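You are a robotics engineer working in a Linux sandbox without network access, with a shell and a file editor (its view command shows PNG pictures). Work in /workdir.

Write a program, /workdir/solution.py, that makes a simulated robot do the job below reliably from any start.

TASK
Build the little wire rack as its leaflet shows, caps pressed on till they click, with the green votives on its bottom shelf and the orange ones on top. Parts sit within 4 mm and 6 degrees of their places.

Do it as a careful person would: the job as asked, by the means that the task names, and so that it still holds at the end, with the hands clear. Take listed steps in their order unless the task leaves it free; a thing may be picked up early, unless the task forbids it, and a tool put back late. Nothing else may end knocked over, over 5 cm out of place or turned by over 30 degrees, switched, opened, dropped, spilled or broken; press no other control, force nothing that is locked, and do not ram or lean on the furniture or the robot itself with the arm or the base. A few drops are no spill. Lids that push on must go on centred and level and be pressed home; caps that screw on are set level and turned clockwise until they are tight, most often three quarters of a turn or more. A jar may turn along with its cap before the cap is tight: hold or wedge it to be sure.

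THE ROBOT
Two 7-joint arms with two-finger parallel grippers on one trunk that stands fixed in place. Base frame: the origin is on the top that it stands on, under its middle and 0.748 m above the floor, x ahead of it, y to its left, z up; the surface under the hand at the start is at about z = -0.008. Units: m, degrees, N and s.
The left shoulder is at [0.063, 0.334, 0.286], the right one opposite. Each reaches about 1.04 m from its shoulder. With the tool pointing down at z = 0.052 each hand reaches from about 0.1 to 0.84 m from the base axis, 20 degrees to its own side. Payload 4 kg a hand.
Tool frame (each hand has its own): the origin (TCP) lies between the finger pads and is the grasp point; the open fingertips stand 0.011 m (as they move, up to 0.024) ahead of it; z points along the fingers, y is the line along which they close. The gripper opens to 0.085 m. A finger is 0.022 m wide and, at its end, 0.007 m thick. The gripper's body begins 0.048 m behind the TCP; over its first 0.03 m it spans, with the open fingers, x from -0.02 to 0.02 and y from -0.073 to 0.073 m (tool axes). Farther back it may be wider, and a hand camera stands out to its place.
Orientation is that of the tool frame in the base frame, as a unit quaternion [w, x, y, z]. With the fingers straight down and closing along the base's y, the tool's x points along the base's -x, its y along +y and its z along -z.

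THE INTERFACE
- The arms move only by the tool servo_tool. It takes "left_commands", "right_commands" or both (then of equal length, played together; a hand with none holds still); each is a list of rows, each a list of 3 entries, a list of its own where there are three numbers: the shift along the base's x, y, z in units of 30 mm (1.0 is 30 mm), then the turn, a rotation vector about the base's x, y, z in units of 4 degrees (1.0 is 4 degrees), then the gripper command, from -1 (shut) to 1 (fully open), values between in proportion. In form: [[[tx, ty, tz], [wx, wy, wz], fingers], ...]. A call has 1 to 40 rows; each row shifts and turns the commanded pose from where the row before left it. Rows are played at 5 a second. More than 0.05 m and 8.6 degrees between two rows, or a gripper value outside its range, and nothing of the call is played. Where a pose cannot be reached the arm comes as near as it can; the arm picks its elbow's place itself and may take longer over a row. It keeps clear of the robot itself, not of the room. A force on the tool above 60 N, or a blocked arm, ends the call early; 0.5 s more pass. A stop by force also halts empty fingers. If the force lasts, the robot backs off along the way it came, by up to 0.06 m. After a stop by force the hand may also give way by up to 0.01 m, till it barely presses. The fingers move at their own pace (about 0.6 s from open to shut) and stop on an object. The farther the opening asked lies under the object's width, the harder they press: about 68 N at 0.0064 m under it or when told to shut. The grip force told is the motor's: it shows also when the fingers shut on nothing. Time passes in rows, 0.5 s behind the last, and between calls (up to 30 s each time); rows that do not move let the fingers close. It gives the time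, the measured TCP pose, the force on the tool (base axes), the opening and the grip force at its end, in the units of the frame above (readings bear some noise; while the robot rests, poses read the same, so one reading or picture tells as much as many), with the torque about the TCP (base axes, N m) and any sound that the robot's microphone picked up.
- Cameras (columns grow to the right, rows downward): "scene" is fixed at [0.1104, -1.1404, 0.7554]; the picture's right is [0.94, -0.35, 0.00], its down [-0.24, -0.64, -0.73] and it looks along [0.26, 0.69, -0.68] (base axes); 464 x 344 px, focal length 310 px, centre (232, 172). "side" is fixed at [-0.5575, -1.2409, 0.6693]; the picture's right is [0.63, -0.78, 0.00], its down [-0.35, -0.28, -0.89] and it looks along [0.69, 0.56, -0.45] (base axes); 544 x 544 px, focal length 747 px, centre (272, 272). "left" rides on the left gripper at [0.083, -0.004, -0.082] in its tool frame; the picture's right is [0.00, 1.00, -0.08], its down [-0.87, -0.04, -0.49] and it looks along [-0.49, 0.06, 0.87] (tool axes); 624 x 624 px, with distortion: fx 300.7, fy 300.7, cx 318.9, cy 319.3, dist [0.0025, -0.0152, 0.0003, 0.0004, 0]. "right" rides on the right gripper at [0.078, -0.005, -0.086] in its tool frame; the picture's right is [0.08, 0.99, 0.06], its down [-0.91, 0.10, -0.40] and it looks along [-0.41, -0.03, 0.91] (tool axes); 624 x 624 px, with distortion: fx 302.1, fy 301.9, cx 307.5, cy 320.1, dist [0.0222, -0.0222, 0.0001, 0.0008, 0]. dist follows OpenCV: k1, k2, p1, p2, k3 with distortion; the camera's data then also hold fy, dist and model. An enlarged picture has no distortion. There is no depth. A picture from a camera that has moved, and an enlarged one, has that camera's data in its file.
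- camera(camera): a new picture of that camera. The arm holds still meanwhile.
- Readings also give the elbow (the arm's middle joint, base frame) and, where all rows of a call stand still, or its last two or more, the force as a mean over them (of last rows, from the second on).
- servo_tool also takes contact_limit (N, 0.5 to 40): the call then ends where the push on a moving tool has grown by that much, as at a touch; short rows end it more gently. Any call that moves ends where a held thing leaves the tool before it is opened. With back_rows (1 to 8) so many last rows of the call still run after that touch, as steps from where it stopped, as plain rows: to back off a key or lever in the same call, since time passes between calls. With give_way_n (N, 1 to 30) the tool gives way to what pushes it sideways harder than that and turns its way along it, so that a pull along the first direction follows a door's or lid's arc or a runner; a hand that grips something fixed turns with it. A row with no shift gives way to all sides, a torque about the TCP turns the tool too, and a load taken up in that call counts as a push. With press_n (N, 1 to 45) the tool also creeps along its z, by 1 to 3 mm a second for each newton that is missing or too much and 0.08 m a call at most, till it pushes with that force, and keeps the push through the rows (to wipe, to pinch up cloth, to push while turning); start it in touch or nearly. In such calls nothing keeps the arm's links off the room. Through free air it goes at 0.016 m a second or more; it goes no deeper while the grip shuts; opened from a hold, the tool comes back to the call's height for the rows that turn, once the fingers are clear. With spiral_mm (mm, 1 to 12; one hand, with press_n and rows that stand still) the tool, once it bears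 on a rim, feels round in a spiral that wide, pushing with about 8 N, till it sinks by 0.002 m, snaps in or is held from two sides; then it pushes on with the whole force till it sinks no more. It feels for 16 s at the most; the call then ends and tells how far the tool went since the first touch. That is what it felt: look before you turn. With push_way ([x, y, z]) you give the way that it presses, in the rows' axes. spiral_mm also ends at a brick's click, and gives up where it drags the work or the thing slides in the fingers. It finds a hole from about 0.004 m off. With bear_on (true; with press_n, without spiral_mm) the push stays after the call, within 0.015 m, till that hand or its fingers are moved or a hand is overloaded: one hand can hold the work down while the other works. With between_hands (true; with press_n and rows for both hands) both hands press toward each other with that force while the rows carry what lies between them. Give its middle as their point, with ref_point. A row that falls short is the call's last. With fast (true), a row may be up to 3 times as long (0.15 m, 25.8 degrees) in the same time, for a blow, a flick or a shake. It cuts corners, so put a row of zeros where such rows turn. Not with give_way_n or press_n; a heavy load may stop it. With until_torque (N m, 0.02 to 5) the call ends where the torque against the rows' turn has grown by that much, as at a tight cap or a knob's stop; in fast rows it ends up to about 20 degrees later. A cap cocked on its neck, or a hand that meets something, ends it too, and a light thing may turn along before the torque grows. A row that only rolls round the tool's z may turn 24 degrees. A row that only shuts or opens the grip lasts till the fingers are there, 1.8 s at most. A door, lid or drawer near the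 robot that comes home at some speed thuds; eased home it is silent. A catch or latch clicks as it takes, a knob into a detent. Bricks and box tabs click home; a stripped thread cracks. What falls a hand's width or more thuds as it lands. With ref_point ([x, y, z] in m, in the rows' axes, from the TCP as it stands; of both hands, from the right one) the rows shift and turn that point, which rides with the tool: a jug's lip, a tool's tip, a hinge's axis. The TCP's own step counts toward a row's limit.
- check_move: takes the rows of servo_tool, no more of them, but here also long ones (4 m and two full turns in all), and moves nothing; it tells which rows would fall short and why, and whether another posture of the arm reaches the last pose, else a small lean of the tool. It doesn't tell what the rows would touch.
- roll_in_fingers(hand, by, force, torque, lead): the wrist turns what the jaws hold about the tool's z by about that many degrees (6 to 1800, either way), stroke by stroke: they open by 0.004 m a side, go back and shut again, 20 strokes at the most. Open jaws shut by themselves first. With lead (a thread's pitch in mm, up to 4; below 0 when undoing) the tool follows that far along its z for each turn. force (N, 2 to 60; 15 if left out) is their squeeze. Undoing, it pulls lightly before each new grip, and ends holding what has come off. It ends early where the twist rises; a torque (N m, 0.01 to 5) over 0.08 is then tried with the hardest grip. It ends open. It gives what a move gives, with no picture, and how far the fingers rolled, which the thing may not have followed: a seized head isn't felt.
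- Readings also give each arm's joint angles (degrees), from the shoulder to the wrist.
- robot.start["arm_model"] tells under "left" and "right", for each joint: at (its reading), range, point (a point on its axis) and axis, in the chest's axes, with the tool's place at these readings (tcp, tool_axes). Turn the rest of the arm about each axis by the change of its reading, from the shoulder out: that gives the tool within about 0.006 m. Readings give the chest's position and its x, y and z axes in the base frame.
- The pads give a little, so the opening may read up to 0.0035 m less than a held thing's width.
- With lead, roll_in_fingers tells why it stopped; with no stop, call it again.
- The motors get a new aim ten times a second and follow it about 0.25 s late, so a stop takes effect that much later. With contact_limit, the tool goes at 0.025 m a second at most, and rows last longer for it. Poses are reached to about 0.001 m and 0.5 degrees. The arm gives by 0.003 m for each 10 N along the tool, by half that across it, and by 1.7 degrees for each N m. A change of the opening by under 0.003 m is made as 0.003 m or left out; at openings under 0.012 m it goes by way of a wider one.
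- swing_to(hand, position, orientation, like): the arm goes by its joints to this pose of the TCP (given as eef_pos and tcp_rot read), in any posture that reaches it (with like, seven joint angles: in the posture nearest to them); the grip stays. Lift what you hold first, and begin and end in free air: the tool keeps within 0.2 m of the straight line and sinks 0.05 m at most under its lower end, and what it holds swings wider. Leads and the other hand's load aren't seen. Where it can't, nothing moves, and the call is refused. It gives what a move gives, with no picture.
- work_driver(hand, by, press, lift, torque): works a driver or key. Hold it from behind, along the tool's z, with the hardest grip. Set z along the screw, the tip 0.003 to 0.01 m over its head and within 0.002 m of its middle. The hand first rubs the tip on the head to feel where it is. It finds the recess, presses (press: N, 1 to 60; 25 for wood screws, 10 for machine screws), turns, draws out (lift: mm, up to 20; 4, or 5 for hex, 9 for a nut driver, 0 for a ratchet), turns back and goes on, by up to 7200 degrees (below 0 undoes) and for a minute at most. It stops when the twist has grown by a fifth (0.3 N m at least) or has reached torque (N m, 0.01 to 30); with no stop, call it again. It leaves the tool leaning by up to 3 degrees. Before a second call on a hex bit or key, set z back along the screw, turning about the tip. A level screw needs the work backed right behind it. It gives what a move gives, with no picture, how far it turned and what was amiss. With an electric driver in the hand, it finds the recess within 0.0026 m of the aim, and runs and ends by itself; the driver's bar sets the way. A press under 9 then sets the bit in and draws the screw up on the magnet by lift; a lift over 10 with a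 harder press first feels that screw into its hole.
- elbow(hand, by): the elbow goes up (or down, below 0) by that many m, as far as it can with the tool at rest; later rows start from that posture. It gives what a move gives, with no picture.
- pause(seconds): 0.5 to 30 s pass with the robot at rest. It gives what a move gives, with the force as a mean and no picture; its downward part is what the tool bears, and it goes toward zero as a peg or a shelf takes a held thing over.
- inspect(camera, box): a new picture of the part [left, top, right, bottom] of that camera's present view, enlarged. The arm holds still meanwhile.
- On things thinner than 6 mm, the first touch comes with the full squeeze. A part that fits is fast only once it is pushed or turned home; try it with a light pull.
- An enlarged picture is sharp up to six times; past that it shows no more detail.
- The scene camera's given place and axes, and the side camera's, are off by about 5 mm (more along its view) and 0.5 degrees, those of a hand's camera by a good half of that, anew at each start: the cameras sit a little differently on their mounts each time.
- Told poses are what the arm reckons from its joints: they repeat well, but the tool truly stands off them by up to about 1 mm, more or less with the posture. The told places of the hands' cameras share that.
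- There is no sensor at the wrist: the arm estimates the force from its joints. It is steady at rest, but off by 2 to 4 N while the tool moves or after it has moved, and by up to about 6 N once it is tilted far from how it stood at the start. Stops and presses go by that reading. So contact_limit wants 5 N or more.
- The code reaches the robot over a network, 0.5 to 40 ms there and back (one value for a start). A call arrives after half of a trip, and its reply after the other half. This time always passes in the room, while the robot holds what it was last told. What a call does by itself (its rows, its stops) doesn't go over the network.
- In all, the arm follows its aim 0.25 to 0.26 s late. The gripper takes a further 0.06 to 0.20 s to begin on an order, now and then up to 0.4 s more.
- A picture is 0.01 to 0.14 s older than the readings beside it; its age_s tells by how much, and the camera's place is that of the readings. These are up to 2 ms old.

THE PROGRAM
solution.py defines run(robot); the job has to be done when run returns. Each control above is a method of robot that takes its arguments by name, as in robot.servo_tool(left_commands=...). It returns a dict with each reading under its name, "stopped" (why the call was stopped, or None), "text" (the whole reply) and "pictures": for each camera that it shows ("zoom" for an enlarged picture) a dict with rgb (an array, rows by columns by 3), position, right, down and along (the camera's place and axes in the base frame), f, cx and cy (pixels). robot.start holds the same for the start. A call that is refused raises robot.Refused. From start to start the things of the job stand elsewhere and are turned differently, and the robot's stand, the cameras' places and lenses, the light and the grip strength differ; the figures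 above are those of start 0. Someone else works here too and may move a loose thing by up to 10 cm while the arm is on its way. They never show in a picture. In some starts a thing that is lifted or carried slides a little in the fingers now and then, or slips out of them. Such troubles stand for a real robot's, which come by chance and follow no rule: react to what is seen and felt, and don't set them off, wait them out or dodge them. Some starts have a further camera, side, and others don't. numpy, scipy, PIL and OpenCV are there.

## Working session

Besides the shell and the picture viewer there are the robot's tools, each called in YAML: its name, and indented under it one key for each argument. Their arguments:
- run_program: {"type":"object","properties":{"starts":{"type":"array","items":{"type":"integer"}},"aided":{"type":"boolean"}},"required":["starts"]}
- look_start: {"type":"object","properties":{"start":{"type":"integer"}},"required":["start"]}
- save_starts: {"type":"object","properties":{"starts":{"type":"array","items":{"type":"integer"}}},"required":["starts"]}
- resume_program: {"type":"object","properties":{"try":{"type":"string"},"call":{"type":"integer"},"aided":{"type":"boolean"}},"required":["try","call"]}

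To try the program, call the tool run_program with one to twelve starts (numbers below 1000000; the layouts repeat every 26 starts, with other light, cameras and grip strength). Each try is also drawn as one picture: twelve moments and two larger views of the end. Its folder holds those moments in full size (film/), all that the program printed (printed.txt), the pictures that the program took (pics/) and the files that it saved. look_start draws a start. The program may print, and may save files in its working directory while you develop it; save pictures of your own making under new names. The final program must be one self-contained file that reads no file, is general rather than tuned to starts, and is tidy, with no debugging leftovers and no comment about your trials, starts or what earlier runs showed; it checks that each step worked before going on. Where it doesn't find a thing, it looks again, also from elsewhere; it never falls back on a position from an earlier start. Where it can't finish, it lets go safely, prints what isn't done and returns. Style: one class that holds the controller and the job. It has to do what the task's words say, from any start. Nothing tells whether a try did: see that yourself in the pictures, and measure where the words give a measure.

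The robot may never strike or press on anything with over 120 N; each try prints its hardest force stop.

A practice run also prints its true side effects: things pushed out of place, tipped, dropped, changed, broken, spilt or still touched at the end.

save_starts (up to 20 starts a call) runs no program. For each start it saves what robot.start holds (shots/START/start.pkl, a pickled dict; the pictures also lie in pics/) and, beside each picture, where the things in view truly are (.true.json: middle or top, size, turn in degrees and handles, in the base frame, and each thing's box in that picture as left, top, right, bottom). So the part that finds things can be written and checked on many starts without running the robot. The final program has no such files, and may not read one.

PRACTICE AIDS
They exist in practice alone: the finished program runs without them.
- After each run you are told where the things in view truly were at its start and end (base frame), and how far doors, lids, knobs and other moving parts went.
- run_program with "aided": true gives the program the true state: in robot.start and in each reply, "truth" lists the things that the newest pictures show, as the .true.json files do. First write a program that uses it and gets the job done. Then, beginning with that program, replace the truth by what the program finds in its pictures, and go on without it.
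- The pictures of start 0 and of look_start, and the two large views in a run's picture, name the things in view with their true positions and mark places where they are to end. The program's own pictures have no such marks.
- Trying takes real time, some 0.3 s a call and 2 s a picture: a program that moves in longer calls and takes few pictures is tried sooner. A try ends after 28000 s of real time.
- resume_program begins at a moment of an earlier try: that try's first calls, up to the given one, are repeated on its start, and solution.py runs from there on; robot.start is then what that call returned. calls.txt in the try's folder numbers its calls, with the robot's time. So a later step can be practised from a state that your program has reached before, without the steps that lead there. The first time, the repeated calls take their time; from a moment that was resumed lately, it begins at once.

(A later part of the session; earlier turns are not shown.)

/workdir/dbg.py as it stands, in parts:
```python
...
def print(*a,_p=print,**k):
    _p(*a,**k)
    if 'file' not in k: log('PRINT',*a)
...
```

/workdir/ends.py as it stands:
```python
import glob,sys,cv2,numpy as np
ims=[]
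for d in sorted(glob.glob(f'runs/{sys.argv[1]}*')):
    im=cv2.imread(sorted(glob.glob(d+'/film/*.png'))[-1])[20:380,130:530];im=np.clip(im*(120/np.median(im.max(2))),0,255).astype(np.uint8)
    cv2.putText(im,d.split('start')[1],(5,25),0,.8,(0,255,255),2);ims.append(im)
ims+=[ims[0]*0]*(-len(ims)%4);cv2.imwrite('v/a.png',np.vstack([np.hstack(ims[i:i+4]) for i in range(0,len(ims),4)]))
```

run_program:
  starts: [138,139,140,141,142,143,144,145,146,147,148,149]

```text
start 138: the program ran to its end; ended at 1002 s after 743 calls; force stops 0; side effects: none; picture: runs/041_start138/film.png
truly, at the start (base frame, m): footed wire shelf middle [0.363, -0.423, 0.01], turned -87.0 degrees; long post middle [0.509, -0.478, 0.064], turned -1.0 degrees; long post middle [0.468, -0.355, 0.064], turned -18.0 degrees; long post middle [0.5, -0.356, 0.064], turned 13.0 degrees; long post middle [0.492, -0.515, 0.064], turned 93.0 degrees; small wire shelf middle [0.22, -0.192, 0.0], turned -111.0 degrees; short post middle [0.514, -0.533, 0.05], turned 41.0 degrees; short post middle [0.521, -0.31, 0.05], turned -19.0 degrees; short post middle [0.455, -0.305, 0.05], turned 10.0 degrees; short post middle [0.473, -0.495, 0.05], turned 100.0 degrees; small wire shelf middle [0.364, -0.705, 0.0], turned -91.0 degrees; guard rail middle [0.568, -0.673, 0.019], turned 100.0 degrees; guard rail middle [0.531, -0.68, 0.019], turned 100.0 degrees; green votive middle [0.373, -0.279, 0.017], turned -76.0 degrees; green votive middle [0.506, -0.201, 0.017], turned -110.0 degrees; orange votive middle [0.546, -0.02, 0.017], turned -12.0 degrees
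truly, at the end (base frame, m): footed wire shelf middle [0.363, -0.423, 0.01], turned -87.0 degrees; long post middle [0.41, -0.323, 0.069], turned 17.0 degrees; long post middle [0.305, -0.328, 0.069], turned -15.0 degrees; long post middle [0.42, -0.519, 0.069], turned -14.0 degrees; long post middle [0.316, -0.524, 0.069], turned 81.0 degrees; small wire shelf middle [0.363, -0.423, 0.105], turned 93.0 degrees; short post middle [0.41, -0.323, 0.155], turned 59.0 degrees; short post middle [0.42, -0.519, 0.155], turned -45.0 degrees; short post middle [0.316, -0.524, 0.155], turned -32.0 degrees; short post middle [0.305, -0.328, 0.155], turned 118.0 degrees; small wire shelf middle [0.363, -0.423, 0.178], turned -87.0 degrees; guard rail middle [0.422, -0.419, 0.195], turned 93.0 degrees; guard rail middle [0.305, -0.426, 0.195], turned 93.0 degrees; green votive middle [0.361, -0.392, 0.036], turned 107.0 degrees; green votive middle [0.366, -0.458, 0.036], turned -152.0 degrees; orange votive middle [0.366, -0.458, 0.208], turned -69.0 degrees
The rack is built and stocked.

start 139: the program ran to its end; ended at 1023 s after 701 calls; force stops 0; side effects: none; picture: runs/041_start139/film.png
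truly, at the start (base frame, m): footed wire shelf middle [0.205, 0.06, 0.008], turned -93.0 degrees; long post middle [0.484, 0.152, 0.064], turned 112.0 degrees; long post middle [0.435, 0.177, 0.064], turned 51.0 degrees; long post middle [0.468, -0.093, 0.064], turned 125.0 degrees; long post middle [0.435, -0.098, 0.064], turned 19.0 degrees; small wire shelf middle [0.267, 0.333, -0.002], turned -72.0 degrees; short post middle [0.431, -0.051, 0.05], turned 91.0 degrees; short post middle [0.479, 0.185, 0.05], turned 51.0 degrees; short post middle [0.47, -0.058, 0.05], turned 64.0 degrees; short post middle [0.463, 0.126, 0.05], turned 52.0 degrees; small wire shelf middle [0.265, -0.237, -0.002], turned -97.0 degrees; guard rail middle [0.545, -0.237, 0.017], turned 97.0 degrees; guard rail middle [0.506, -0.242, 0.017], turned 97.0 degrees; green votive middle [0.409, 0.328, 0.016], turned -100.0 degrees; green votive middle [0.417, 0.401, 0.016], turned -177.0 degrees; orange votive middle [0.484, 0.033, 0.016], turned -69.0 degrees
truly, at the end (base frame, m): footed wire shelf middle [0.204, 0.06, 0.008], turned -93.0 degrees; long post middle [0.144, -0.04, 0.07], turned 95.0 degrees; long post middle [0.254, -0.045, 0.07], turned 5.0 degrees; long post middle [0.155, 0.166, 0.07], turned 137.0 degrees; long post middle [0.264, 0.16, 0.07], turned 31.0 degrees; small wire shelf middle [0.204, 0.061, 0.184], turned 87.0 degrees; short post middle [0.254, -0.045, 0.16], turned 68.0 degrees; short post middle [0.264, 0.16, 0.16], turned 33.0 degrees; short post middle [0.144, -0.04, 0.16], turned 32.0 degrees; short post middle [0.154, 0.166, 0.16], turned 17.0 degrees; small wire shelf middle [0.205, 0.06, 0.108], turned -93.0 degrees; guard rail middle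 [0.142, 0.064, 0.202], turned 87.0 degrees; guard rail middle [0.265, 0.058, 0.202], turned 87.0 degrees; green votive middle [0.207, 0.096, 0.035], turned -163.0 degrees; green votive middle [0.203, 0.025, 0.035], turned 105.0 degrees; orange votive middle [0.206, 0.096, 0.216], turned -41.0 degrees
The rack is built and stocked.

start 140: the program ran to its end; ended at 1084 s after 757 calls; force stops 0; side effects: none; picture: runs/041_start140/film.png
truly, at the start (base frame, m): footed wire shelf middle [0.209, -0.279, 0.009], turned 95.0 degrees; long post middle [0.466, -0.385, 0.068], turned 127.0 degrees; long post middle [0.456, -0.343, 0.068], turned -69.0 degrees; long post middle [0.419, -0.349, 0.068], turned -143.0 degrees; long post middle [0.443, -0.403, 0.068], turned -147.0 degrees; small wire shelf middle [0.218, 0.014, -0.002], turned -178.0 degrees; short post middle [0.495, -0.198, 0.053], turned -111.0 degrees; short post middle [0.485, -0.165, 0.053], turned -60.0 degrees; short post middle [0.45, -0.174, 0.053], turned 165.0 degrees; short post middle [0.435, -0.211, 0.053], turned 156.0 degrees; small wire shelf middle [0.203, -0.531, -0.002], turned 5.0 degrees; guard rail middle [0.42, -0.541, 0.018], turned 88.0 degrees; guard rail middle [0.379, -0.539, 0.018], turned 88.0 degrees; green votive middle [0.417, 0.026, 0.017], turned 105.0 degrees; green votive middle [0.477, -0.017, 0.017], turned 36.0 degrees; orange votive middle [0.604, 0.043, 0.017], turned 44.0 degrees
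truly, at the end (base frame, m): footed wire shelf middle [0.209, -0.279, 0.009], turned 95.0 degrees; long post middle [0.142, -0.176, 0.074], turned 162.0 degrees; long post middle [0.276, -0.381, 0.074], turned -78.0 degrees; long post middle [0.257, -0.166, 0.074], turned -93.0 degrees; long post middle [0.161, -0.392, 0.074], turned -172.0 degrees; small wire shelf middle [0.209, -0.279, 0.114], turned -85.0 degrees; short post middle [0.161, -0.392, 0.169], turned -166.0 degrees; short post middle [0.142, -0.176, 0.169], turned -25.0 degrees; short post middle [0.277, -0.382, 0.169], turned 125.0 degrees; short post middle [0.257, -0.166, 0.169], turned 176.0 degrees; small wire shelf middle [0.209, -0.279, 0.194], turned 95.0 degrees; guard rail middle [0.275, -0.273, 0.213], turned 95.0 degrees; guard rail middle [0.145, -0.286, 0.213], turned -85.0 degrees; green votive middle [0.207, -0.243, 0.038], turned 65.0 degrees; green votive middle [0.213, -0.319, 0.038], turned -4.0 degrees; orange votive middle [0.214, -0.317, 0.227], turned 19.0 degrees
Setback: a votive is not where it should be; looking again.
The rack is built and stocked.

start 141: the program ran to its end; ended at 1127 s after 811 calls; force stops 0; side effects: none; picture: runs/041_start141/film.png
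truly, at the start (base frame, m): footed wire shelf middle [0.328, -0.03, 0.016], turned -94.0 degrees; long post middle [0.515, -0.153, 0.076], turned 92.0 degrees; long post middle [0.509, 0.068, 0.076], turned 15.0 degrees; long post middle [0.492, -0.088, 0.076], turned -147.0 degrees; long post middle [0.486, -0.134, 0.076], turned -154.0 degrees; small wire shelf middle [0.243, 0.264, 0.005], turned -87.0 degrees; short post middle [0.504, 0.028, 0.061], turned -140.0 degrees; short post middle [0.474, 0.06, 0.061], turned 42.0 degrees; short post middle [0.537, -0.101, 0.061], turned -137.0 degrees; short post middle [0.471, 0.011, 0.061], turned -132.0 degrees; small wire shelf middle [0.24, -0.254, 0.005], turned -177.0 degrees; guard rail middle [0.473, -0.331, 0.025], turned 102.0 degrees; guard rail middle [0.432, -0.339, 0.025], turned 102.0 degrees; green votive middle [0.393, 0.398, 0.024], turned -71.0 degrees; green votive middle [0.378, 0.248, 0.024], turned -84.0 degrees; orange votive middle [0.408, 0.166, 0.024], turned -47.0 degrees
truly, at the end (base frame, m): footed wire shelf middle [0.328, -0.03, 0.016], turned -94.0 degrees; long post middle [0.262, -0.136, 0.082], turned 74.0 degrees; long post middle [0.393, 0.075, 0.082], turned 11.0 degrees; long post middle [0.276, 0.083, 0.082], turned -151.0 degrees; long post middle [0.379, -0.144, 0.082], turned -158.0 degrees; small wire shelf middle [0.328, -0.031, 0.204], turned -93.0 degrees; short post middle [0.379, -0.144, 0.178], turned -144.0 degrees; short post middle [0.262, -0.137, 0.178], turned 39.0 degrees; short post middle [0.276, 0.082, 0.178], turned -95.0 degrees; short post middle [0.393, 0.075, 0.178], turned -120.0 degrees; small wire shelf middle [0.327, -0.03, 0.122],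 turned -94.0 degrees; guard rail middle [0.262, -0.028, 0.223], turned -93.0 degrees; guard rail middle [0.393, -0.034, 0.223], turned 87.0 degrees; green votive middle [0.324, -0.069, 0.045], turned -135.0 degrees; green votive middle [0.329, 0.005, 0.045], turned -118.0 degrees; orange votive middle [0.326, -0.069, 0.237], turned -51.0 degrees
Setback: a shelf is not where it should be; looking again.
The rack is built and stocked.

start 142: the program ran to its end; ended at 1040 s after 730 calls; force stops 0; side effects: none; picture: runs/041_start142/film.png
truly, at the start (base frame, m): footed wire shelf middle [0.237, -0.386, 0.01], turned 92.0 degrees; long post middle [0.522, -0.343, 0.066], turned -34.0 degrees; long post middle [0.5, -0.507, 0.066], turned 41.0 degrees; long post middle [0.475, -0.372, 0.066], turned -9.0 degrees; long post middle [0.458, -0.348, 0.066], turned 160.0 degrees; small wire shelf middle [0.188, -0.09, 0.0], turned -168.0 degrees; short post middle [0.507, -0.552, 0.052], turned 41.0 degrees; short post middle [0.485, -0.318, 0.052], turned -111.0 degrees; short post middle [0.532, -0.506, 0.052], turned -74.0 degrees; short post middle [0.549, -0.533, 0.052], turned -86.0 degrees; small wire shelf middle [0.343, -0.674, 0.0], turned -92.0 degrees; guard rail middle [0.505, -0.687, 0.019], turned 100.0 degrees; guard rail middle [0.466, -0.694, 0.019], turned 100.0 degrees; green votive middle [0.382, -0.374, 0.018], turned 135.0 degrees; green votive middle [0.462, -0.079, 0.018], turned -123.0 degrees; orange votive middle [0.612, -0.056, 0.018], turned 174.0 degrees
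truly, at the end (base frame, m): footed wire shelf middle [0.237, -0.386, 0.01], turned 91.0 degrees; long post middle [0.179, -0.284, 0.072], turned -17.0 degrees; long post middle [0.184, -0.49, 0.072], turned 12.0 degrees; long post middle [0.294, -0.487, 0.072], turned -38.0 degrees; long post middle [0.289, -0.282, 0.072], turned 177.0 degrees; small wire shelf middle [0.237, -0.386, 0.11], turned 91.0 degrees; short post middle [0.179, -0.285, 0.162], turned 87.0 degrees; short post middle [0.289, -0.282, 0.162], turned -94.0 degrees; short post middle [0.294, -0.487, 0.162], turned -88.0 degrees; short post middle [0.184, -0.49, 0.162], turned -114.0 degrees; small wire shelf middle [0.237, -0.386, 0.186], turned -89.0 degrees; guard rail middle [0.299, -0.383, 0.204], turned 91.0 degrees; guard rail middle [0.176, -0.387, 0.204], turned 92.0 degrees; green votive middle [0.238, -0.423, 0.037], turned 122.0 degrees; green votive middle [0.236, -0.351, 0.037], turned -152.0 degrees; orange votive middle [0.237, -0.351, 0.217], turned 146.0 degrees
The rack is built and stocked.

start 143: the program ran to its end; ended at 1078 s after 820 calls; force stops 0; side effects: none; picture: runs/041_start143/film.png
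truly, at the start (base frame, m): footed wire shelf middle [0.209, -0.026, 0.016], turned 84.0 degrees; long post middle [0.449, 0.067, 0.076], turned -129.0 degrees; long post middle [0.446, 0.017, 0.076], turned 51.0 degrees; long post middle [0.359, -0.179, 0.076], turned -56.0 degrees; long post middle [0.361, -0.228, 0.076], turned 98.0 degrees; small wire shelf middle [0.245, 0.208, 0.006], turned 171.0 degrees; short post middle [0.473, 0.085, 0.061], turned -68.0 degrees; short post middle [0.397, -0.165, 0.061], turned -6.0 degrees; short post middle [0.418, -0.209, 0.061], turned -110.0 degrees; short post middle [0.472, 0.043, 0.061], turned 55.0 degrees; small wire shelf middle [0.195, -0.304, 0.006], turned -94.0 degrees; guard rail middle [0.511, -0.311, 0.026], turned 83.0 degrees; guard rail middle [0.47, -0.306, 0.026], turned 83.0 degrees; green votive middle [0.475, 0.266, 0.024], turned -129.0 degrees; green votive middle [0.436, -0.082, 0.024], turned -155.0 degrees; orange votive middle [0.562, 0.26, 0.024], turned 12.0 degrees
truly, at the end (base frame, m): footed wire shelf middle [0.209, -0.026, 0.016], turned 84.0 degrees; long post middle [0.279, 0.076, 0.082], turned -150.0 degrees; long post middle [0.139, -0.128, 0.082], turned 14.0 degrees; long post middle [0.163, 0.089, 0.082], turned -63.0 degrees; long post middle [0.254, -0.14, 0.082], turned 92.0 degrees; small wire shelf middle [0.209, -0.026, 0.203], turned 83.0 degrees; short post middle [0.163, 0.089, 0.177], turned -105.0 degrees; short post middle [0.279, 0.076, 0.177], turned 2.0 degrees; short post middle [0.139, -0.127, 0.177], turned -131.0 degrees; short post middle [0.255, -0.141, 0.177], turned 19.0 degrees; small wire shelf middle [0.209, -0.026, 0.122], turned -96.0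 degrees; guard rail middle [0.144, -0.018, 0.222], turned 83.0 degrees; guard rail middle [0.274, -0.032, 0.222], turned 83.0 degrees; green votive middle [0.205, -0.062, 0.045], turned 165.0 degrees; green votive middle [0.212, 0.011, 0.045], turned -176.0 degrees; orange votive middle [0.204, -0.064, 0.236], turned -54.0 degrees
The rack is built and stocked.

start 144: the program ran to its end; ended at 1058 s after 764 calls; force stops 0; side effects: none; picture: runs/041_start144/film.png
truly, at the start (base frame, m): footed wire shelf middle [0.32, -0.33, 0.01], turned -91.0 degrees; long post middle [0.485, -0.266, 0.069], turned -149.0 degrees; long post middle [0.474, -0.387, 0.069], turned 70.0 degrees; long post middle [0.454, -0.358, 0.069], turned -38.0 degrees; long post middle [0.491, -0.209, 0.069], turned -2.0 degrees; small wire shelf middle [0.302, -0.058, -0.001], turned -89.0 degrees; short post middle [0.51, -0.248, 0.054], turned 0.0 degrees; short post middle [0.496, -0.411, 0.054], turned 154.0 degrees; short post middle [0.499, -0.354, 0.054], turned -32.0 degrees; short post middle [0.449, -0.245, 0.054], turned -109.0 degrees; small wire shelf middle [0.236, -0.592, -0.001], turned 125.0 degrees; guard rail middle [0.454, -0.568, 0.019], turned 96.0 degrees; guard rail middle [0.412, -0.572, 0.019], turned 96.0 degrees; green votive middle [0.606, 0.026, 0.018], turned -77.0 degrees; green votive middle [0.496, 0.056, 0.018], turned -152.0 degrees; orange votive middle [0.445, -0.043, 0.018], turned -94.0 degrees
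truly, at the end (base frame, m): footed wire shelf middle [0.318, -0.329, 0.01], turned -90.0 degrees; long post middle [0.259, -0.438, 0.075], turned -179.0 degrees; long post middle [0.376, -0.22, 0.075], turned 98.0 degrees; long post middle [0.26, -0.22, 0.075], turned -10.0 degrees; long post middle [0.375, -0.438, 0.075], turned -32.0 degrees; small wire shelf middle [0.318, -0.329, 0.196], turned -90.0 degrees; short post middle [0.375, -0.438, 0.17], turned -31.0 degrees; short post middle [0.376, -0.22, 0.17], turned -175.0 degrees; short post middle [0.26, -0.22, 0.17], turned -2.0 degrees; short post middle [0.259, -0.438, 0.17], turned -154.0 degrees; small wire shelf middle [0.318, -0.329, 0.115], turned -90.0 degrees; guard rail middle [0.253, -0.328, 0.215], turned 90.0 degrees; guard rail middle [0.383, -0.328, 0.215], turned 90.0 degrees; green votive middle [0.317, -0.294, 0.038], turned -122.0 degrees; green votive middle [0.316, -0.366, 0.038], turned 163.0 degrees; orange votive middle [0.316, -0.366, 0.229], turned -139.0 degrees
The rack is built and stocked.

start 145: the program ran to its end; ended at 1087 s after 775 calls; force stops 0; side effects: none; picture: runs/041_start145/film.png
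truly, at the start (base frame, m): footed wire shelf middle [0.223, -0.355, 0.017], turned -98.0 degrees; long post middle [0.418, -0.471, 0.071], turned 46.0 degrees; long post middle [0.429, -0.44, 0.071], turned 37.0 degrees; long post middle [0.391, -0.418, 0.071], turned 10.0 degrees; long post middle [0.378, -0.222, 0.071], turned -156.0 degrees; small wire shelf middle [0.203, -0.011, 0.007], turned 167.0 degrees; short post middle [0.435, -0.27, 0.057], turned 169.0 degrees; short post middle [0.42, -0.238, 0.057], turned 143.0 degrees; short post middle [0.387, -0.449, 0.057], turned 147.0 degrees; short post middle [0.394, -0.286, 0.057], turned -19.0 degrees; small wire shelf middle [0.249, -0.646, 0.007], turned -97.0 degrees; guard rail middle [0.441, -0.677, 0.025], turned 79.0 degrees; guard rail middle [0.403, -0.67, 0.025], turned 79.0 degrees; green votive middle [0.385, 0.028, 0.024], turned -88.0 degrees; green votive middle [0.159, -0.183, 0.024], turned -20.0 degrees; orange votive middle [0.441, -0.122, 0.024], turned 100.0 degrees
truly, at the end (base frame, m): footed wire shelf middle [0.223, -0.355, 0.017], turned -98.0 degrees; long post middle [0.263, -0.462, 0.076], turned 37.0 degrees; long post middle [0.157, -0.447, 0.076], turned -61.0 degrees; long post middle [0.29, -0.264, 0.076], turned 47.0 degrees; long post middle [0.185, -0.249, 0.076], turned -179.0 degrees; small wire shelf middle [0.223, -0.355, 0.113], turned 82.0 degrees; short post middle [0.185, -0.249, 0.164], turned -168.0 degrees; short post middle [0.157, -0.447, 0.164], turned 75.0 degrees; short post middle [0.263, -0.462, 0.164], turned 139.0 degrees; short post middle [0.291, -0.263, 0.164], turned -12.0 degrees; small wire shelf middle [0.224, -0.355, 0.187],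 turned -98.0 degrees; guard rail middle [0.165, -0.347, 0.205], turned 82.0 degrees; guard rail middle [0.283, -0.364, 0.205], turned 82.0 degrees; green votive middle [0.229, -0.322, 0.043], turned -126.0 degrees; green votive middle [0.22, -0.391, 0.043], turned 2.0 degrees; orange votive middle [0.23, -0.32, 0.218], turned 77.0 degrees
Setback: a cap is not where it should be; looking again.
The rack is built and stocked.

start 146: the program ran to its end; ended at 1006 s after 694 calls; force stops 0; side effects: none; picture: runs/041_start146/film.png
truly, at the start (base frame, m): footed wire shelf middle [0.293, -0.43, 0.009], turned -93.0 degrees; long post middle [0.462, -0.533, 0.066], turned -88.0 degrees; long post middle [0.415, -0.354, 0.066], turned -53.0 degrees; long post middle [0.445, -0.31, 0.066], turned -116.0 degrees; long post middle [0.416, -0.523, 0.066], turned 19.0 degrees; small wire shelf middle [0.228, -0.115, -0.002], turned -78.0 degrees; short post middle [0.466, -0.33, 0.052], turned -40.0 degrees; short post middle [0.443, -0.483, 0.052], turned 171.0 degrees; short post middle [0.469, -0.5, 0.052], turned 43.0 degrees; short post middle [0.407, -0.317, 0.052], turned -12.0 degrees; small wire shelf middle [0.059, -0.627, -0.002], turned -5.0 degrees; guard rail middle [0.401, -0.69, 0.018], turned 72.0 degrees; guard rail middle [0.362, -0.678, 0.018], turned 72.0 degrees; green votive middle [0.374, -0.236, 0.017], turned -63.0 degrees; green votive middle [0.453, -0.175, 0.017], turned 103.0 degrees; orange votive middle [0.473, -0.027, 0.017], turned -132.0 degrees
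truly, at the end (base frame, m): footed wire shelf middle [0.293, -0.43, 0.009], turned -93.0 degrees; long post middle [0.231, -0.532, 0.073], turned -107.0 degrees; long post middle [0.344, -0.539, 0.073], turned -87.0 degrees; long post middle [0.356, -0.327, 0.073], turned -120.0 degrees; long post middle [0.243, -0.321, 0.073], turned 45.0 degrees; small wire shelf middle [0.294, -0.43, 0.19], turned 87.0 degrees; short post middle [0.243, -0.321, 0.165], turned -43.0 degrees; short post middle [0.344, -0.539, 0.165], turned 153.0 degrees; short post middle [0.355, -0.327, 0.165], turned 70.0 degrees; short post middle [0.231, -0.532, 0.165], turned -60.0 degrees; small wire shelf middle [0.293, -0.43, 0.111], turned 87.0 degrees; guard rail middle [0.358, -0.433, 0.208], turned 87.0 degrees; guard rail middle [0.231, -0.427, 0.208], turned 87.0 degrees; green votive middle [0.29, -0.465, 0.037], turned -81.0 degrees; green votive middle [0.294, -0.392, 0.037], turned 70.0 degrees; orange votive middle [0.295, -0.393, 0.222], turned -180.0 degrees
The rack is built and stocked.

start 147: the program ran to its end; ended at 1127 s after 824 calls; force stops 0; side effects: none; picture: runs/041_start147/film.png
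truly, at the start (base frame, m): footed wire shelf middle [0.24, -0.069, 0.015], turned -96.0 degrees; long post middle [0.439, -0.021, 0.073], turned 3.0 degrees; long post middle [0.475, -0.042, 0.073], turned 156.0 degrees; long post middle [0.419, -0.095, 0.073], turned 152.0 degrees; long post middle [0.403, -0.126, 0.073], turned 48.0 degrees; small wire shelf middle [0.25, 0.212, 0.004], turned -134.0 degrees; short post middle [0.467, -0.12, 0.058], turned -144.0 degrees; short post middle [0.491, -0.011, 0.058], turned 69.0 degrees; short post middle [0.466, 0.012, 0.058], turned 115.0 degrees; short post middle [0.467, -0.153, 0.058], turned 26.0 degrees; small wire shelf middle [0.194, -0.345, 0.004], turned -93.0 degrees; guard rail middle [0.474, -0.404, 0.024], turned 77.0 degrees; guard rail middle [0.434, -0.395, 0.024], turned 77.0 degrees; green votive middle [0.534, 0.265, 0.022], turned -115.0 degrees; green votive middle [0.433, 0.227, 0.022], turned 122.0 degrees; orange votive middle [0.538, 0.167, 0.022], turned 88.0 degrees
truly, at the end (base frame, m): footed wire shelf middle [0.24, -0.069, 0.015], turned -97.0 degrees; long post middle [0.284, -0.182, 0.079], turned -22.0 degrees; long post middle [0.31, 0.03, 0.079], turned 150.0 degrees; long post middle [0.171, -0.168, 0.079], turned 131.0 degrees; long post middle [0.197, 0.044, 0.079], turned 42.0 degrees; small wire shelf middle [0.241, -0.069, 0.118], turned -97.0 degrees; short post middle [0.284, -0.182, 0.172], turned -135.0 degrees; short post middle [0.197, 0.044, 0.172], turned 112.0 degrees; short post middle [0.171, -0.168, 0.172], turned 137.0 degrees; short post middle [0.31, 0.03, 0.172], turned 63.0 degrees; small wire shelf middle [0.241, -0.068, 0.197], turned -97.0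 degrees; guard rail middle [0.178, -0.06, 0.216], turned 83.0 degrees; guard rail middle [0.304, -0.076, 0.216], turned 83.0 degrees; green votive middle [0.236, -0.107, 0.043], turned 178.0 degrees; green votive middle [0.244, -0.034, 0.043], turned 70.0 degrees; orange votive middle [0.245, -0.032, 0.23], turned 93.0 degrees
Setback: a shelf slipped out of the fingers; looking again.
Setback: a rail slipped out of the fingers; looking again.
The rack is built and stocked.

start 148: the program ran to its end; ended at 1097 s after 749 calls; force stops 0; side effects: none; picture: runs/041_start148/film.png
truly, at the start (base frame, m): footed wire shelf middle [0.225, -0.308, 0.012], turned -102.0 degrees; long post middle [0.358, -0.255, 0.065], turned -177.0 degrees; long post middle [0.381, -0.535, 0.065], turned 39.0 degrees; long post middle [0.344, -0.49, 0.065], turned -101.0 degrees; long post middle [0.356, -0.315, 0.065], turned -4.0 degrees; small wire shelf middle [0.191, -0.105, 0.002], turned -8.0 degrees; short post middle [0.37, -0.287, 0.052], turned 166.0 degrees; short post middle [0.387, -0.243, 0.052], turned 178.0 degrees; short post middle [0.415, -0.478, 0.052], turned -55.0 degrees; short post middle [0.371, -0.507, 0.052], turned 44.0 degrees; small wire shelf middle [0.206, -0.604, 0.002], turned 70.0 degrees; guard rail middle [0.42, -0.661, 0.02], turned 78.0 degrees; guard rail middle [0.384, -0.653, 0.02], turned 78.0 degrees; green votive middle [0.398, -0.399, 0.019], turned 53.0 degrees; green votive middle [0.409, 0.006, 0.019], turned 14.0 degrees; orange votive middle [0.278, 0.042, 0.019], turned -85.0 degrees
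truly, at the end (base frame, m): footed wire shelf middle [0.225, -0.308, 0.012], turned -102.0 degrees; long post middle [0.194, -0.201, 0.071], turned 171.0 degrees; long post middle [0.154, -0.394, 0.071], turned 58.0 degrees; long post middle [0.257, -0.415, 0.071], turned -99.0 degrees; long post middle [0.297, -0.223, 0.071], turned 13.0 degrees; small wire shelf middle [0.226, -0.308, 0.18], turned -102.0 degrees; short post middle [0.297, -0.223, 0.157], turned -175.0 degrees; short post middle [0.257, -0.415, 0.157], turned 137.0 degrees; short post middle [0.194, -0.201, 0.157], turned 8.0 degrees; short post middle [0.155, -0.394, 0.157], turned 48.0 degrees; small wire shelf middle [0.226, -0.308, 0.107], turned -102.0 degrees; guard rail middle [0.169, -0.297, 0.197], turned -102.0 degrees; guard rail middle [0.284, -0.32, 0.197], turned 78.0 degrees; green votive middle [0.219, -0.343, 0.038], turned 41.0 degrees; green votive middle [0.232, -0.276, 0.038], turned -13.0 degrees; orange votive middle [0.235, -0.276, 0.21], turned -126.0 degrees
The rack is built and stocked.

start 149: the program ran to its end; ended at 1095 s after 758 calls; force stops 0; side effects: none; picture: runs/041_start149/film.png
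truly, at the start (base frame, m): footed wire shelf middle [0.247, -0.223, 0.013], turned -106.0 degrees; long post middle [0.451, -0.142, 0.067], turned 150.0 degrees; long post middle [0.46, -0.185, 0.067], turned -45.0 degrees; long post middle [0.439, -0.335, 0.067], turned -109.0 degrees; long post middle [0.41, -0.147, 0.067], turned -108.0 degrees; small wire shelf middle [0.226, -0.011, 0.003], turned -161.0 degrees; short post middle [0.474, -0.335, 0.054], turned -172.0 degrees; short post middle [0.459, -0.369, 0.054], turned 84.0 degrees; short post middle [0.427, -0.372, 0.054], turned 142.0 degrees; short post middle [0.42, -0.183, 0.054], turned -116.0 degrees; small wire shelf middle [0.114, -0.509, 0.003], turned -165.0 degrees; guard rail middle [0.474, -0.478, 0.022], turned 87.0 degrees; guard rail middle [0.436, -0.476, 0.022], turned 87.0 degrees; green votive middle [0.454, -0.254, 0.02], turned 18.0 degrees; green votive middle [0.489, 0.13, 0.02], turned 173.0 degrees; orange votive middle [0.408, 0.086, 0.02], turned -11.0 degrees
truly, at the end (base frame, m): footed wire shelf middle [0.247, -0.224, 0.013], turned -106.0 degrees; long post middle [0.326, -0.144, 0.072], turned 133.0 degrees; long post middle [0.225, -0.114, 0.072], turned -61.0 degrees; long post middle [0.169, -0.303, 0.072], turned 174.0 degrees; long post middle [0.27, -0.333, 0.072], turned -125.0 degrees; small wire shelf middle [0.248, -0.224, 0.108], turned -106.0 degrees; short post middle [0.169, -0.303, 0.159], turned -158.0 degrees; short post middle [0.225, -0.114, 0.159], turned 144.0 degrees; short post middle [0.326, -0.144, 0.159], turned -176.0 degrees; short post middle [0.27, -0.333, 0.159], turned -132.0 degrees; small wire shelf middle [0.248, -0.223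, 0.182], turned -106.0 degrees; guard rail middle [0.191, -0.207, 0.199], turned -106.0 degrees; guard rail middle [0.304, -0.24, 0.199], turned 74.0 degrees; green votive middle [0.257, -0.191, 0.039], turned -43.0 degrees; green votive middle [0.238, -0.256, 0.039], turned 127.0 degrees; orange votive middle [0.258, -0.19, 0.212], turned -28.0 degrees
Setback: a cap is not where it should be; looking again.
The rack is built and stocked.
```

```bash
cd /workdir
cat > m9.py <<'E'
import numpy as np
# start: rack xy yaw z | long posts | short posts | shelves (x y z yaw) | rails (x y z yaw) | votives (green, green, orange)
D={
137:"352 -316 -88 18|297 -425 83 406 -206 83 291 -209 83 413 -422 83|291 -209 177 298 -425 177 413 -422 177 407 -205 177|352 -315 203 -88 352 -315 122 92|289 -317 222 92 417 -312 222 92|353 -353 46 352 -279 46 353 -352 236",
138:"363 -423 -87 10|410 -323 69 305 -328 69 420 -519 69 316 -524 69|410 -323 155 420 -519 155 316 -524 155 305 -328 155|363 -423 105 93 363 -423 178 -87|422 -419 195 93 305 -426 195 93|361 -392 36 366 -458 36 366 -458 208",
139:"204 60 -93 8|144 -40 70 254 -45 70 155 166 70 264 160 70|254 -45 160 264 160 160 144 -40 160 154 166 160|204 61 184 87 205 60 108 -93|142 64 202 87 265 58 202 87|207 96 35 203 25 35 206 96 216",
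140:"209 -279 95 9|142 -176 74 276 -381 74 257 -166 74 161 -392 74|161 -392 169 142 -176 169 277 -382 169 257 -166 169|209 -279 114 -85 209 -279 194 95|275 -273 213 95 145 -286 213 -85|207 -243 38 213 -319 38 214 -317 227",
141:"328 -30 -94 16|262 -136 82 393 75 82 276 83 82 379 -144 82|379 -144 178 262 -137 178 276 82 178 393 75 178|328 -31 204 -93 327 -30 122 -94|262 -28 223 -93 393 -34 223 87|324 -69 45 329 5 45 326 -69 237",
142:"237 -386 91 10|179 -284 72 184 -490 72 294 -487 72 289 -282 72|179 -285 162 289 -282 162 294 -487 162 184 -490 162|237 -386 110 91 237 -386 186 -89|299 -383 204 91 176 -387 204 92|238 -423 37 236 -351 37 237 -351 217",
143:"209 -26 84 16|279 76 82 139 -128 82 163 89 82 254 -140 82|163 89 177 279 76 177 139 -127 177 255 -141 177|209 -26 203 83 209 -26 122 -96|144 -18 222 83 274 -32 222 83|205 -62 45 212 11 45 204 -64 236",
144:"318 -329 -90 10|259 -438 75 376 -220 75 260 -220 75 375 -438 75|375 -438 170 376 -220 170 260 -220 170 259 -438 170|318 -329 196 -90 318 -329 115 -90|253 -328 215 90 383 -328 215 90|317 -294 38 316 -366 38 316 -366 229",
145:"223 -355 -98 17|263 -462 76 157 -447 76 290 -264 76 185 -249 76|185 -249 164 157 -447 164 263 -462 164 291 -263 164|223 -355 113 82 224 -355 187 -98|165 -347 205 82 283 -364 205 82|229 -322 43 220 -391 43 230 -320 218",
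146:"293 -430 -93 9|231 -532 73 344 -539 73 356 -327 73 243 -321 73|243 -321 165 344 -539 165 355 -327 165 231 -532 165|294 -430 190 87 293 -430 111 87|358 -433 208 87 231 -427 208 87|290 -465 37 294 -392 37 295 -393 222",
147:"240 -69 -97 15|284 -182 79 310 30 79 171 -168 79 197 44 79|284 -182 172 197 44 172 171 -168 172 310 30 172|241 -69 118 -97 241 -68 197 -97|178 -60 216 83 304 -76 216 83|236 -107 43 244 -34 43 245 -32 230",
148:"225 -308 -102 12|194 -201 71 154 -394 71 257 -415 71 297 -223 71|297 -223 157 257 -415 157 194 -201 157 155 -394 157|226 -308 180 -102 226 -308 107 -102|169 -297 197 -102 284 -320 197 78|219 -343 38 232 -276 38 235 -276 210",
149:"247 -224 -106 13|326 -144 72 225 -114 72 169 -303 72 270 -333 72|169 -303 159 225 -114 159 326 -144 159 270 -333 159|248 -224 108 -106 248 -223 182 -106|191 -207 199 -106 304 -240 199 74|257 -191 39 238 -256 39 258 -190 212"}
np.set_printoptions(precision=1,suppress=True,linewidth=200)
for s,t in D.items():
    r,L,S,H,R,V=[np.array(x.split(),float) for x in t.split('|')]
    L,S,V,H,R=L.reshape(-1,3),S.reshape(-1,3),V.reshape(-1,3),H.reshape(-1,4),R.reshape(-1,4)
    c=lambda A:A[:,0]+1j*A[:,1]
    o=c(L).mean();loc=(c(L)-o)*np.exp(-1j*np.radians(r[2]));nom=105*np.sign(loc.real)+56j*np.sign(loc.imag)
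    g=((c(L)-o)*nom.conj()).sum()/(abs(nom)**2).sum();k=abs(g);f=lambda A:(c(A)-o)/g*k
    e=lambda A,x,y:abs(f(A)-k*(x*np.sign(f(A).real)+1j*y*np.sign(f(A).imag))).max()
    z0=r[3]-17.5*k;z=np.r_[L[:,2].max(),S[:,2].max(),np.sort(H[:,2]),R[:,2],V[:,2]]
    yaw=abs((np.r_[H[:,3],R[:,3]]-r[2]+90)%180-90).max()
    print(s,'k %.3f off mm: posts %.1f %.1f shelves %.1f rails %.1f votives %.1f yaw %d'%(k,e(L,105,56),e(S,105,56),e(H,0,0),e(R,0,62.8),e(V,36,0),yaw),'z/k',(z-z0)/k)
E
python m9.py; python ends.py 041
```

```text
137 k 1.030 off mm: posts 0.5 1.1 shelves 0.6 rails 1.9 votives 1.4 yaw 0 z/k [ 80.6 171.9 118.5 197.2 215.6 215.6  44.7  44.7 229.2]
138 k 0.935 off mm: posts 0.4 0.4 shelves 0.6 rails 1.6 votives 2.1 yaw 0 z/k [ 80.6 172.7 119.2 197.3 215.5 215.5  45.3  45.3 229.4]
139 k 0.980 off mm: posts 0.4 0.7 shelves 0.8 rails 1.1 votives 1.1 yaw 0 z/k [ 80.8 172.7 119.6 197.2 215.5 215.5  45.1  45.1 229.8]
140 k 1.030 off mm: posts 0.4 1.1 shelves 0.2 rails 1.6 votives 3.4 yaw 0 z/k [ 80.6 172.8 119.4 197.  215.5 215.5  45.6  45.6 229.1]
141 k 1.045 off mm: posts 0.3 0.9 shelves 0.7 rails 1.8 votives 2.3 yaw 1 z/k [ 80.6 172.5 118.9 197.3 215.5 215.5  45.2  45.2 228.9]
142 k 0.980 off mm: posts 0.4 0.8 shelves 0.6 rails 1.6 votives 2.1 yaw 1 z/k [ 80.8 172.7 119.6 197.2 215.5 215.5  45.1  45.1 228.8]
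143 k 1.037 off mm: posts 0.6 0.8 shelves 0.4 rails 1.1 votives 1.3 yaw 1 z/k [ 81.1 172.7 119.7 197.7 216.1 216.1  45.5  45.5 229.6]
144 k 1.038 off mm: posts 0.3 0.3 shelves 0.5 rails 1.3 votives 2.4 yaw 0 z/k [ 80.1 171.7 118.7 196.8 215.1 215.1  44.5  44.5 228.6]
145 k 0.952 off mm: posts 0.4 1.1 shelves 0.9 rails 0.5 votives 2.2 yaw 0 z/k [ 79.5 171.9 118.4 196.1 215.  215.   44.8  44.8 228.7]
146 k 1.009 off mm: posts 0.3 1.0 shelves 0.6 rails 1.3 votives 2.2 yaw 0 z/k [ 80.9 172.1 118.6 196.9 214.7 214.7  45.2  45.2 228.6]
147 k 1.017 off mm: posts 0.1 0.1 shelves 1.1 rails 1.5 votives 1.7 yaw 0 z/k [ 80.4 171.9 118.8 196.5 215.1 215.1  45.   45.  228.9]
148 k 0.937 off mm: posts 0.4 0.9 shelves 0.6 rails 1.3 votives 2.7 yaw 0 z/k [ 80.5 172.3 118.9 196.8 214.9 214.9  45.2  45.2 228.8]
149 k 0.939 off mm: posts 0.1 0.1 shelves 0.7 rails 0.3 votives 1.4 yaw 0 z/k [ 80.3 173.  118.7 197.5 215.6 215.6  45.2  45.2 229.4]
```

View /workdir/v/a.png

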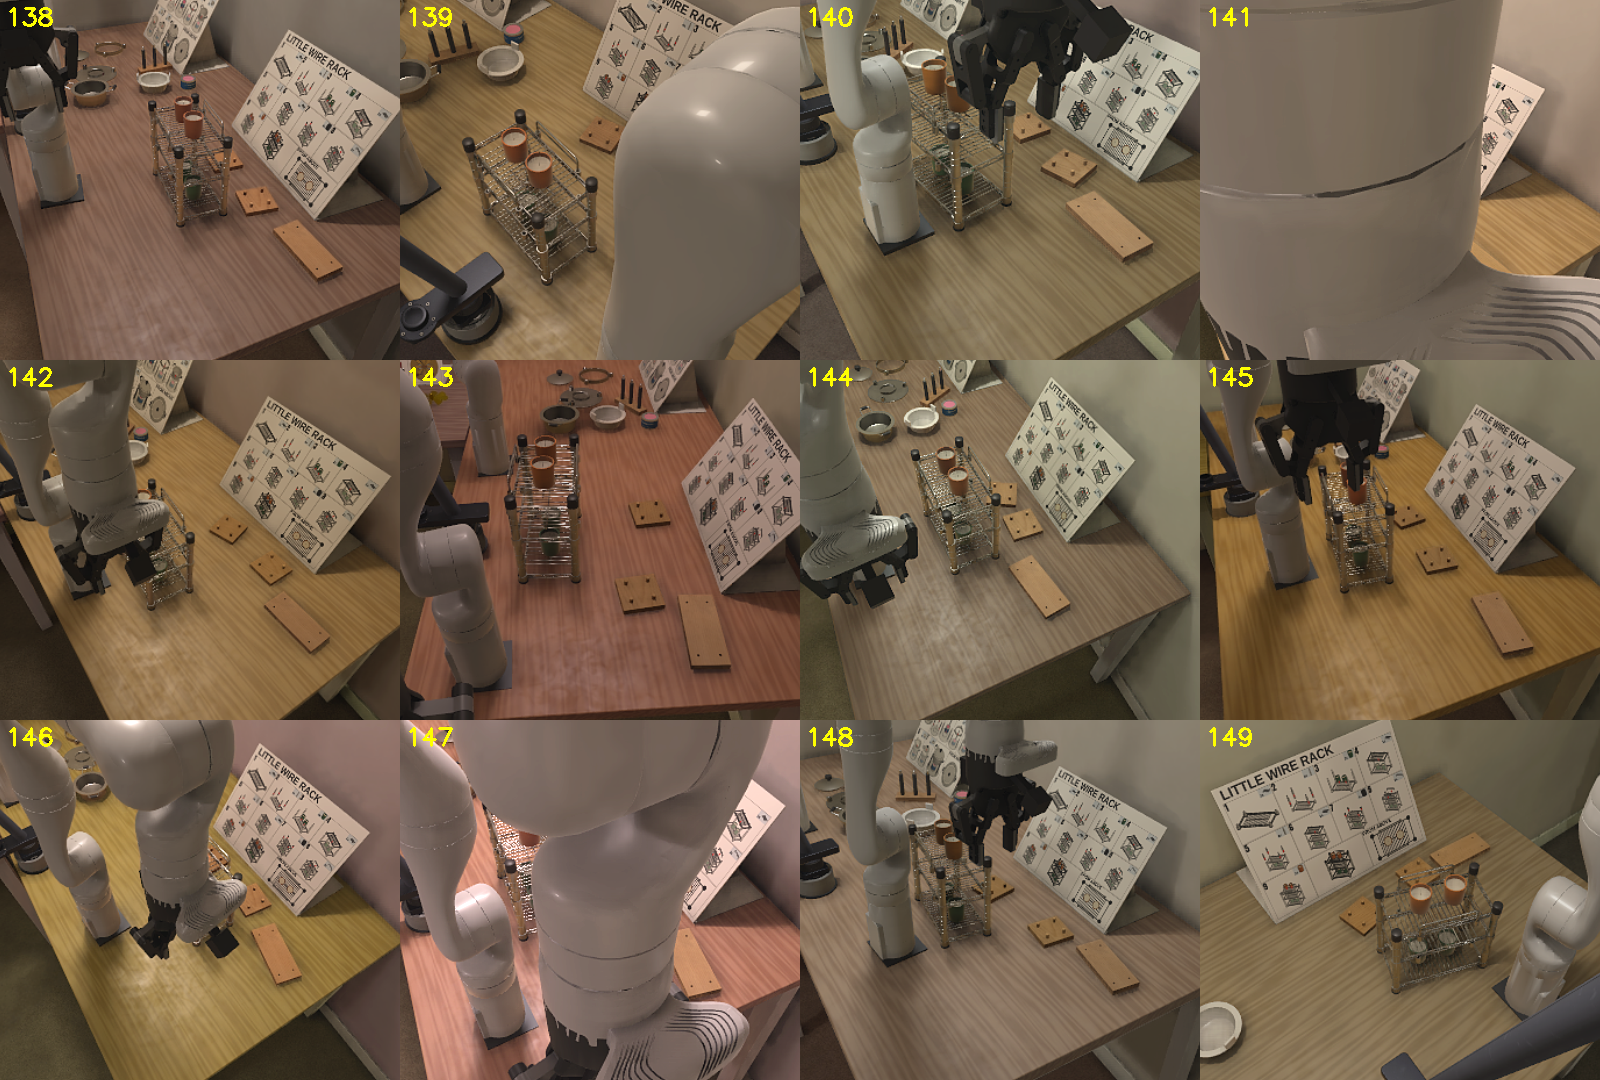

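```bash
cd /workdir; cat cl.py; sed -n 1,135p src/c_parts.py | grep -n -i "votive" ; sed -n 135,206p src/c_parts.py
```

```text
# helpers for runs of the clean build (no log): scans from the saved pictures
from dd import *
def rawview(r,c):
    n=picno(r)[c];j=json.load(open(f'{rdir(r)}/pics/{n:03d}_zoom.json'));rgb=cv2.imread(f'{rdir(r)}/pics/{n:03d}_zoom.png')[...,::-1].copy()
    return Record(rgb=rgb,pose=RackBuilder.camera_pose(j),f=j['f'],centre=np.array((j['cx']-.5,j['cy']-.5)),hidden=np.zeros(rgb.shape[:2],np.uint8))
def rawscan(r,firsts): return [stitched([rawview(r,c) for c in range(f,f+6)]) for f in firsts]
def cut(v,p,h=.07,s=400):
    c=project(v,p);z=s/2/(h*v.f/apply(inverse(v.pose),p)[2]);im=cv2.warpAffine(v.rgb,np.c_[z*np.eye(2),s/2-z*c],(s,s),flags=cv2.INTER_CUBIC)
    return np.clip(im[...,::-1]*(130/max(np.median(im.max(2)),20)),0,255).astype(np.uint8)
if __name__=='__main__':
    r='023_start96';V=rawscan(r,[473,482,491,500,736,745,754])+[rawview(r,732)]
    sheet([cut(v,np.array([.42,-.45,.01]),.1) for v in V[:7]]+[V[7].rgb[...,::-1]],4,350)
6:COUNTS = {"footed shelf": 1, "shelf": 2, "long post": 4, "short post": 4, "votive": 4, "cap": 4, "rail": 2}
7:LOOK_ALIKES = [["footed shelf"], ["shelf"], ["long post", "short post"], ["votive"], ["cap"], ["rail"]]
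12:LONG, SHORT, CAP, VOTIVE, RAIL, HOLDER = 120.6, 92.5, 22.0, 50.0, 44.5, 42.2
64:VOTIVE_FIGURE = turned([(VOTIVE, 22), (VOTIVE, 19.9), (0, 20)], [(z, z + 9.8, 20.2 + z / 25) for z in range(0, 50, 10)])
        kit[name] = Record(
            name=name, marks=marks, waiting=marks, held=marks, whole=make_shape(circles, rods, scale, 1.5),
            bulk=np.array(bulk) * k, rests=rests * k, rings=np.array(rings) * k, grips=grips,
            spins=np.array([upright((0, 0, 0), turn * 2 * np.pi / turns) for turn in range(turns)]),
            slack=STANDING * (1, 1, 1, 1, 1, turns == 2),
            play=np.r_[0.8 * MM, 0.5 * MM, 0.6 * MM, np.multiply(sway, DEG)], chance=chance, lean=0.22, fallen=None)

    def fallen(name, figure, length, size, grips, chance):
        kit[name].fallen = amended(kit[name], waiting=[], held=[], rests=0.0, grips=grips, chance=chance, length=length,
                                   size=size * k, middle=length / 2 * k * Z, whole=make_shape(*figure, scale, 1.5),
                                   sparse=make_shape(*figure, scale, size / 12))

    def shelf(name, corner, top, height, more):
        bulk = [(0, 0, 0, top, 76, 69, 0), *((x, y, 0, height, 0, 0, 11) for x, y in CORNERS)]
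        for side in 1, -1:
            bulk += [(105 * side, 0, 0, top, 2, 56, 0), (0, 56 * side, 0, top, 105, 2, 0)]
        kind(name, make_marks(corner, scale, at_corners(top)), more + make_marks(deck_figure(top), scale), bulk, 0,
             (top, 10), by_corners(scale) + by_ends(scale), 0.48, 2, (2, 3, 0.7))

    def post(name, length):
        bulk = [(0, 0, 0, length - PIN, 0, 0, 8), (0, 0, 0, length, 0, 0, 4.5)]
        kind(name, make_marks(post_figure(length), scale), [], bulk, BLOCK, (length - PIN, 8),
             from_above((length - 14) * scale, 12 * scale, 9 * scale, 10, least_tilt=-18), 0.38, sway=(0.7, 3, 0))
        fallen(name, post_figure(length), length, length / 2, from_aside([(length - 14) * scale], 9 * scale)
               + from_aside(np.arange(length - PIN - 12, 9, -17) * scale, 16 * scale), 0.42)

    sockets = make_marks(SOCKET_FIGURE, scale, at_corners(COLLAR, SOCKETS))
    shelf("shelf", COLLAR_FIGURE, COLLAR, COLLAR, sockets)
    shelf("footed shelf", STUD_FIGURE, FOOT + COLLAR, FOOT + COLLAR + STUD, [])
    post("long post", LONG)
    post("short post", SHORT)
    kind("votive", make_marks(VOTIVE_FIGURE, scale), [], [(0, 0, 0, VOTIVE, 0, 0, 22)], 0, (VOTIVE, 22, 19.9),
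         from_above(29 * scale, 12 * scale, 44 * scale, 12), 0.55)
    kind("cap", make_marks(CAP_FIGURE, scale), [], [(0, 0, 0, CAP, 0, 0, 10.4)], 0, (CAP - 2.5, 10.4),
         from_above(11 * scale, 8 * scale, 20.8 * scale, 10), 0.52)
    kind("rail", make_marks(rail_figure(), scale), make_marks(rail_figure(0), scale), [(0, 0, 0, RAIL, 60, 0, 2)],
         BLOCK - LEG, (RAIL - 2,), from_above(35 * scale, 19 * scale, 4 * scale, 12, (0, 28, -28)), 0.44, 2)
    fallen("votive", VOTIVE_FIGURE, VOTIVE, 28,
           from_aside(np.array([39, 25, 11]) * scale, 43 * scale) + askew(VOTIVE * scale, 43 * scale), 0.57)
    fallen("cap", FALLEN_CAP_FIGURE, CAP, 16,
           from_aside(np.array([10, 14, 6]) * scale, 20.8 * scale) + askew(CAP * scale, 20.8 * scale), 0.52)
    kit["rail"].waiting = make_marks(([], rail_figure()[1] + oblong(-80, -15, 80, 55, LEG)), scale)
    kit["rail"].held, kit["shelf"].held = [], kit["shelf"].marks + sockets
    return kit


def make_steps(scale):
    """The leaflet's steps, in the footed shelf's frame.

    Each has its kind of part, the places that take one, how deep it slides on there, and the marks that
    show where the rack stands by then.
    """
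    def step(name, places, depth, figure, marks, colour=None):
        return Record(name=name, colour=colour, places=[frame(np.array(place) * scale * MM) for place in places],
                      depth=depth * scale * MM, leeway=4.2 * MM, marks=make_marks(figure, scale, marks), done=[])

    bottom = FOOT + COLLAR
    middle = bottom + LONG - PIN + COLLAR
    top = middle + SHORT - PIN + COLLAR
    rails = step("rail", [(0, y, top - LEG) for _, y in SOCKETS[1:3]], LEG, SOCKET_FIGURE, at_corners(top, SOCKETS))
    return [
        step("long post", at_corners(bottom), STUD, STUD_FIGURE, at_corners(bottom)),
        step("votive", at_corners(bottom, STANDS), 0, PIN_FIGURE, at_corners(middle - COLLAR), "green"),
        step("shelf", [(0, 0, middle - COLLAR)], PIN, PIN_FIGURE, at_corners(middle - COLLAR)),
        step("short post", at_corners(middle), STUD, STUD_FIGURE, at_corners(middle)),
        step("shelf", [(0, 0, top - COLLAR)], PIN, PIN_FIGURE, at_corners(top - COLLAR)),
        step("cap", at_corners(top), STUD, STUD_FIGURE, at_corners(top)),
        amended(rails, marks=rails.marks + make_marks(CAP_FIGURE, scale, at_corners(top))),
        step("votive", at_corners(top, STANDS), 0, CAP_FIGURE, at_corners(top), "orange"),
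    ]
```

```bash
cd /workdir && python - <<'E'
import glob,cv2,numpy as np
ims=[]
for s in (140,141,142,145,146,147):
    d=f'runs/041_start{s}'
    fs=sorted(glob.glob(d+'/film/*.png'))
    im=cv2.imread(d+'/film.png')[600:,760:1160]
    for im in (cv2.resize(cv2.imread(fs[-2])[20:380,130:530],(400,400)),im):
        im=np.clip(im*(120/max(np.median(im.max(2)),30)),0,255).astype(np.uint8)
        cv2.putText(im,str(s),(5,25),0,.8,(0,255,255),2);ims.append(im)
cv2.imwrite('v/b.png',np.vstack([np.hstack(ims[i:i+4]) for i in range(0,len(ims),4)]))
E
```

```text
(no output)
```

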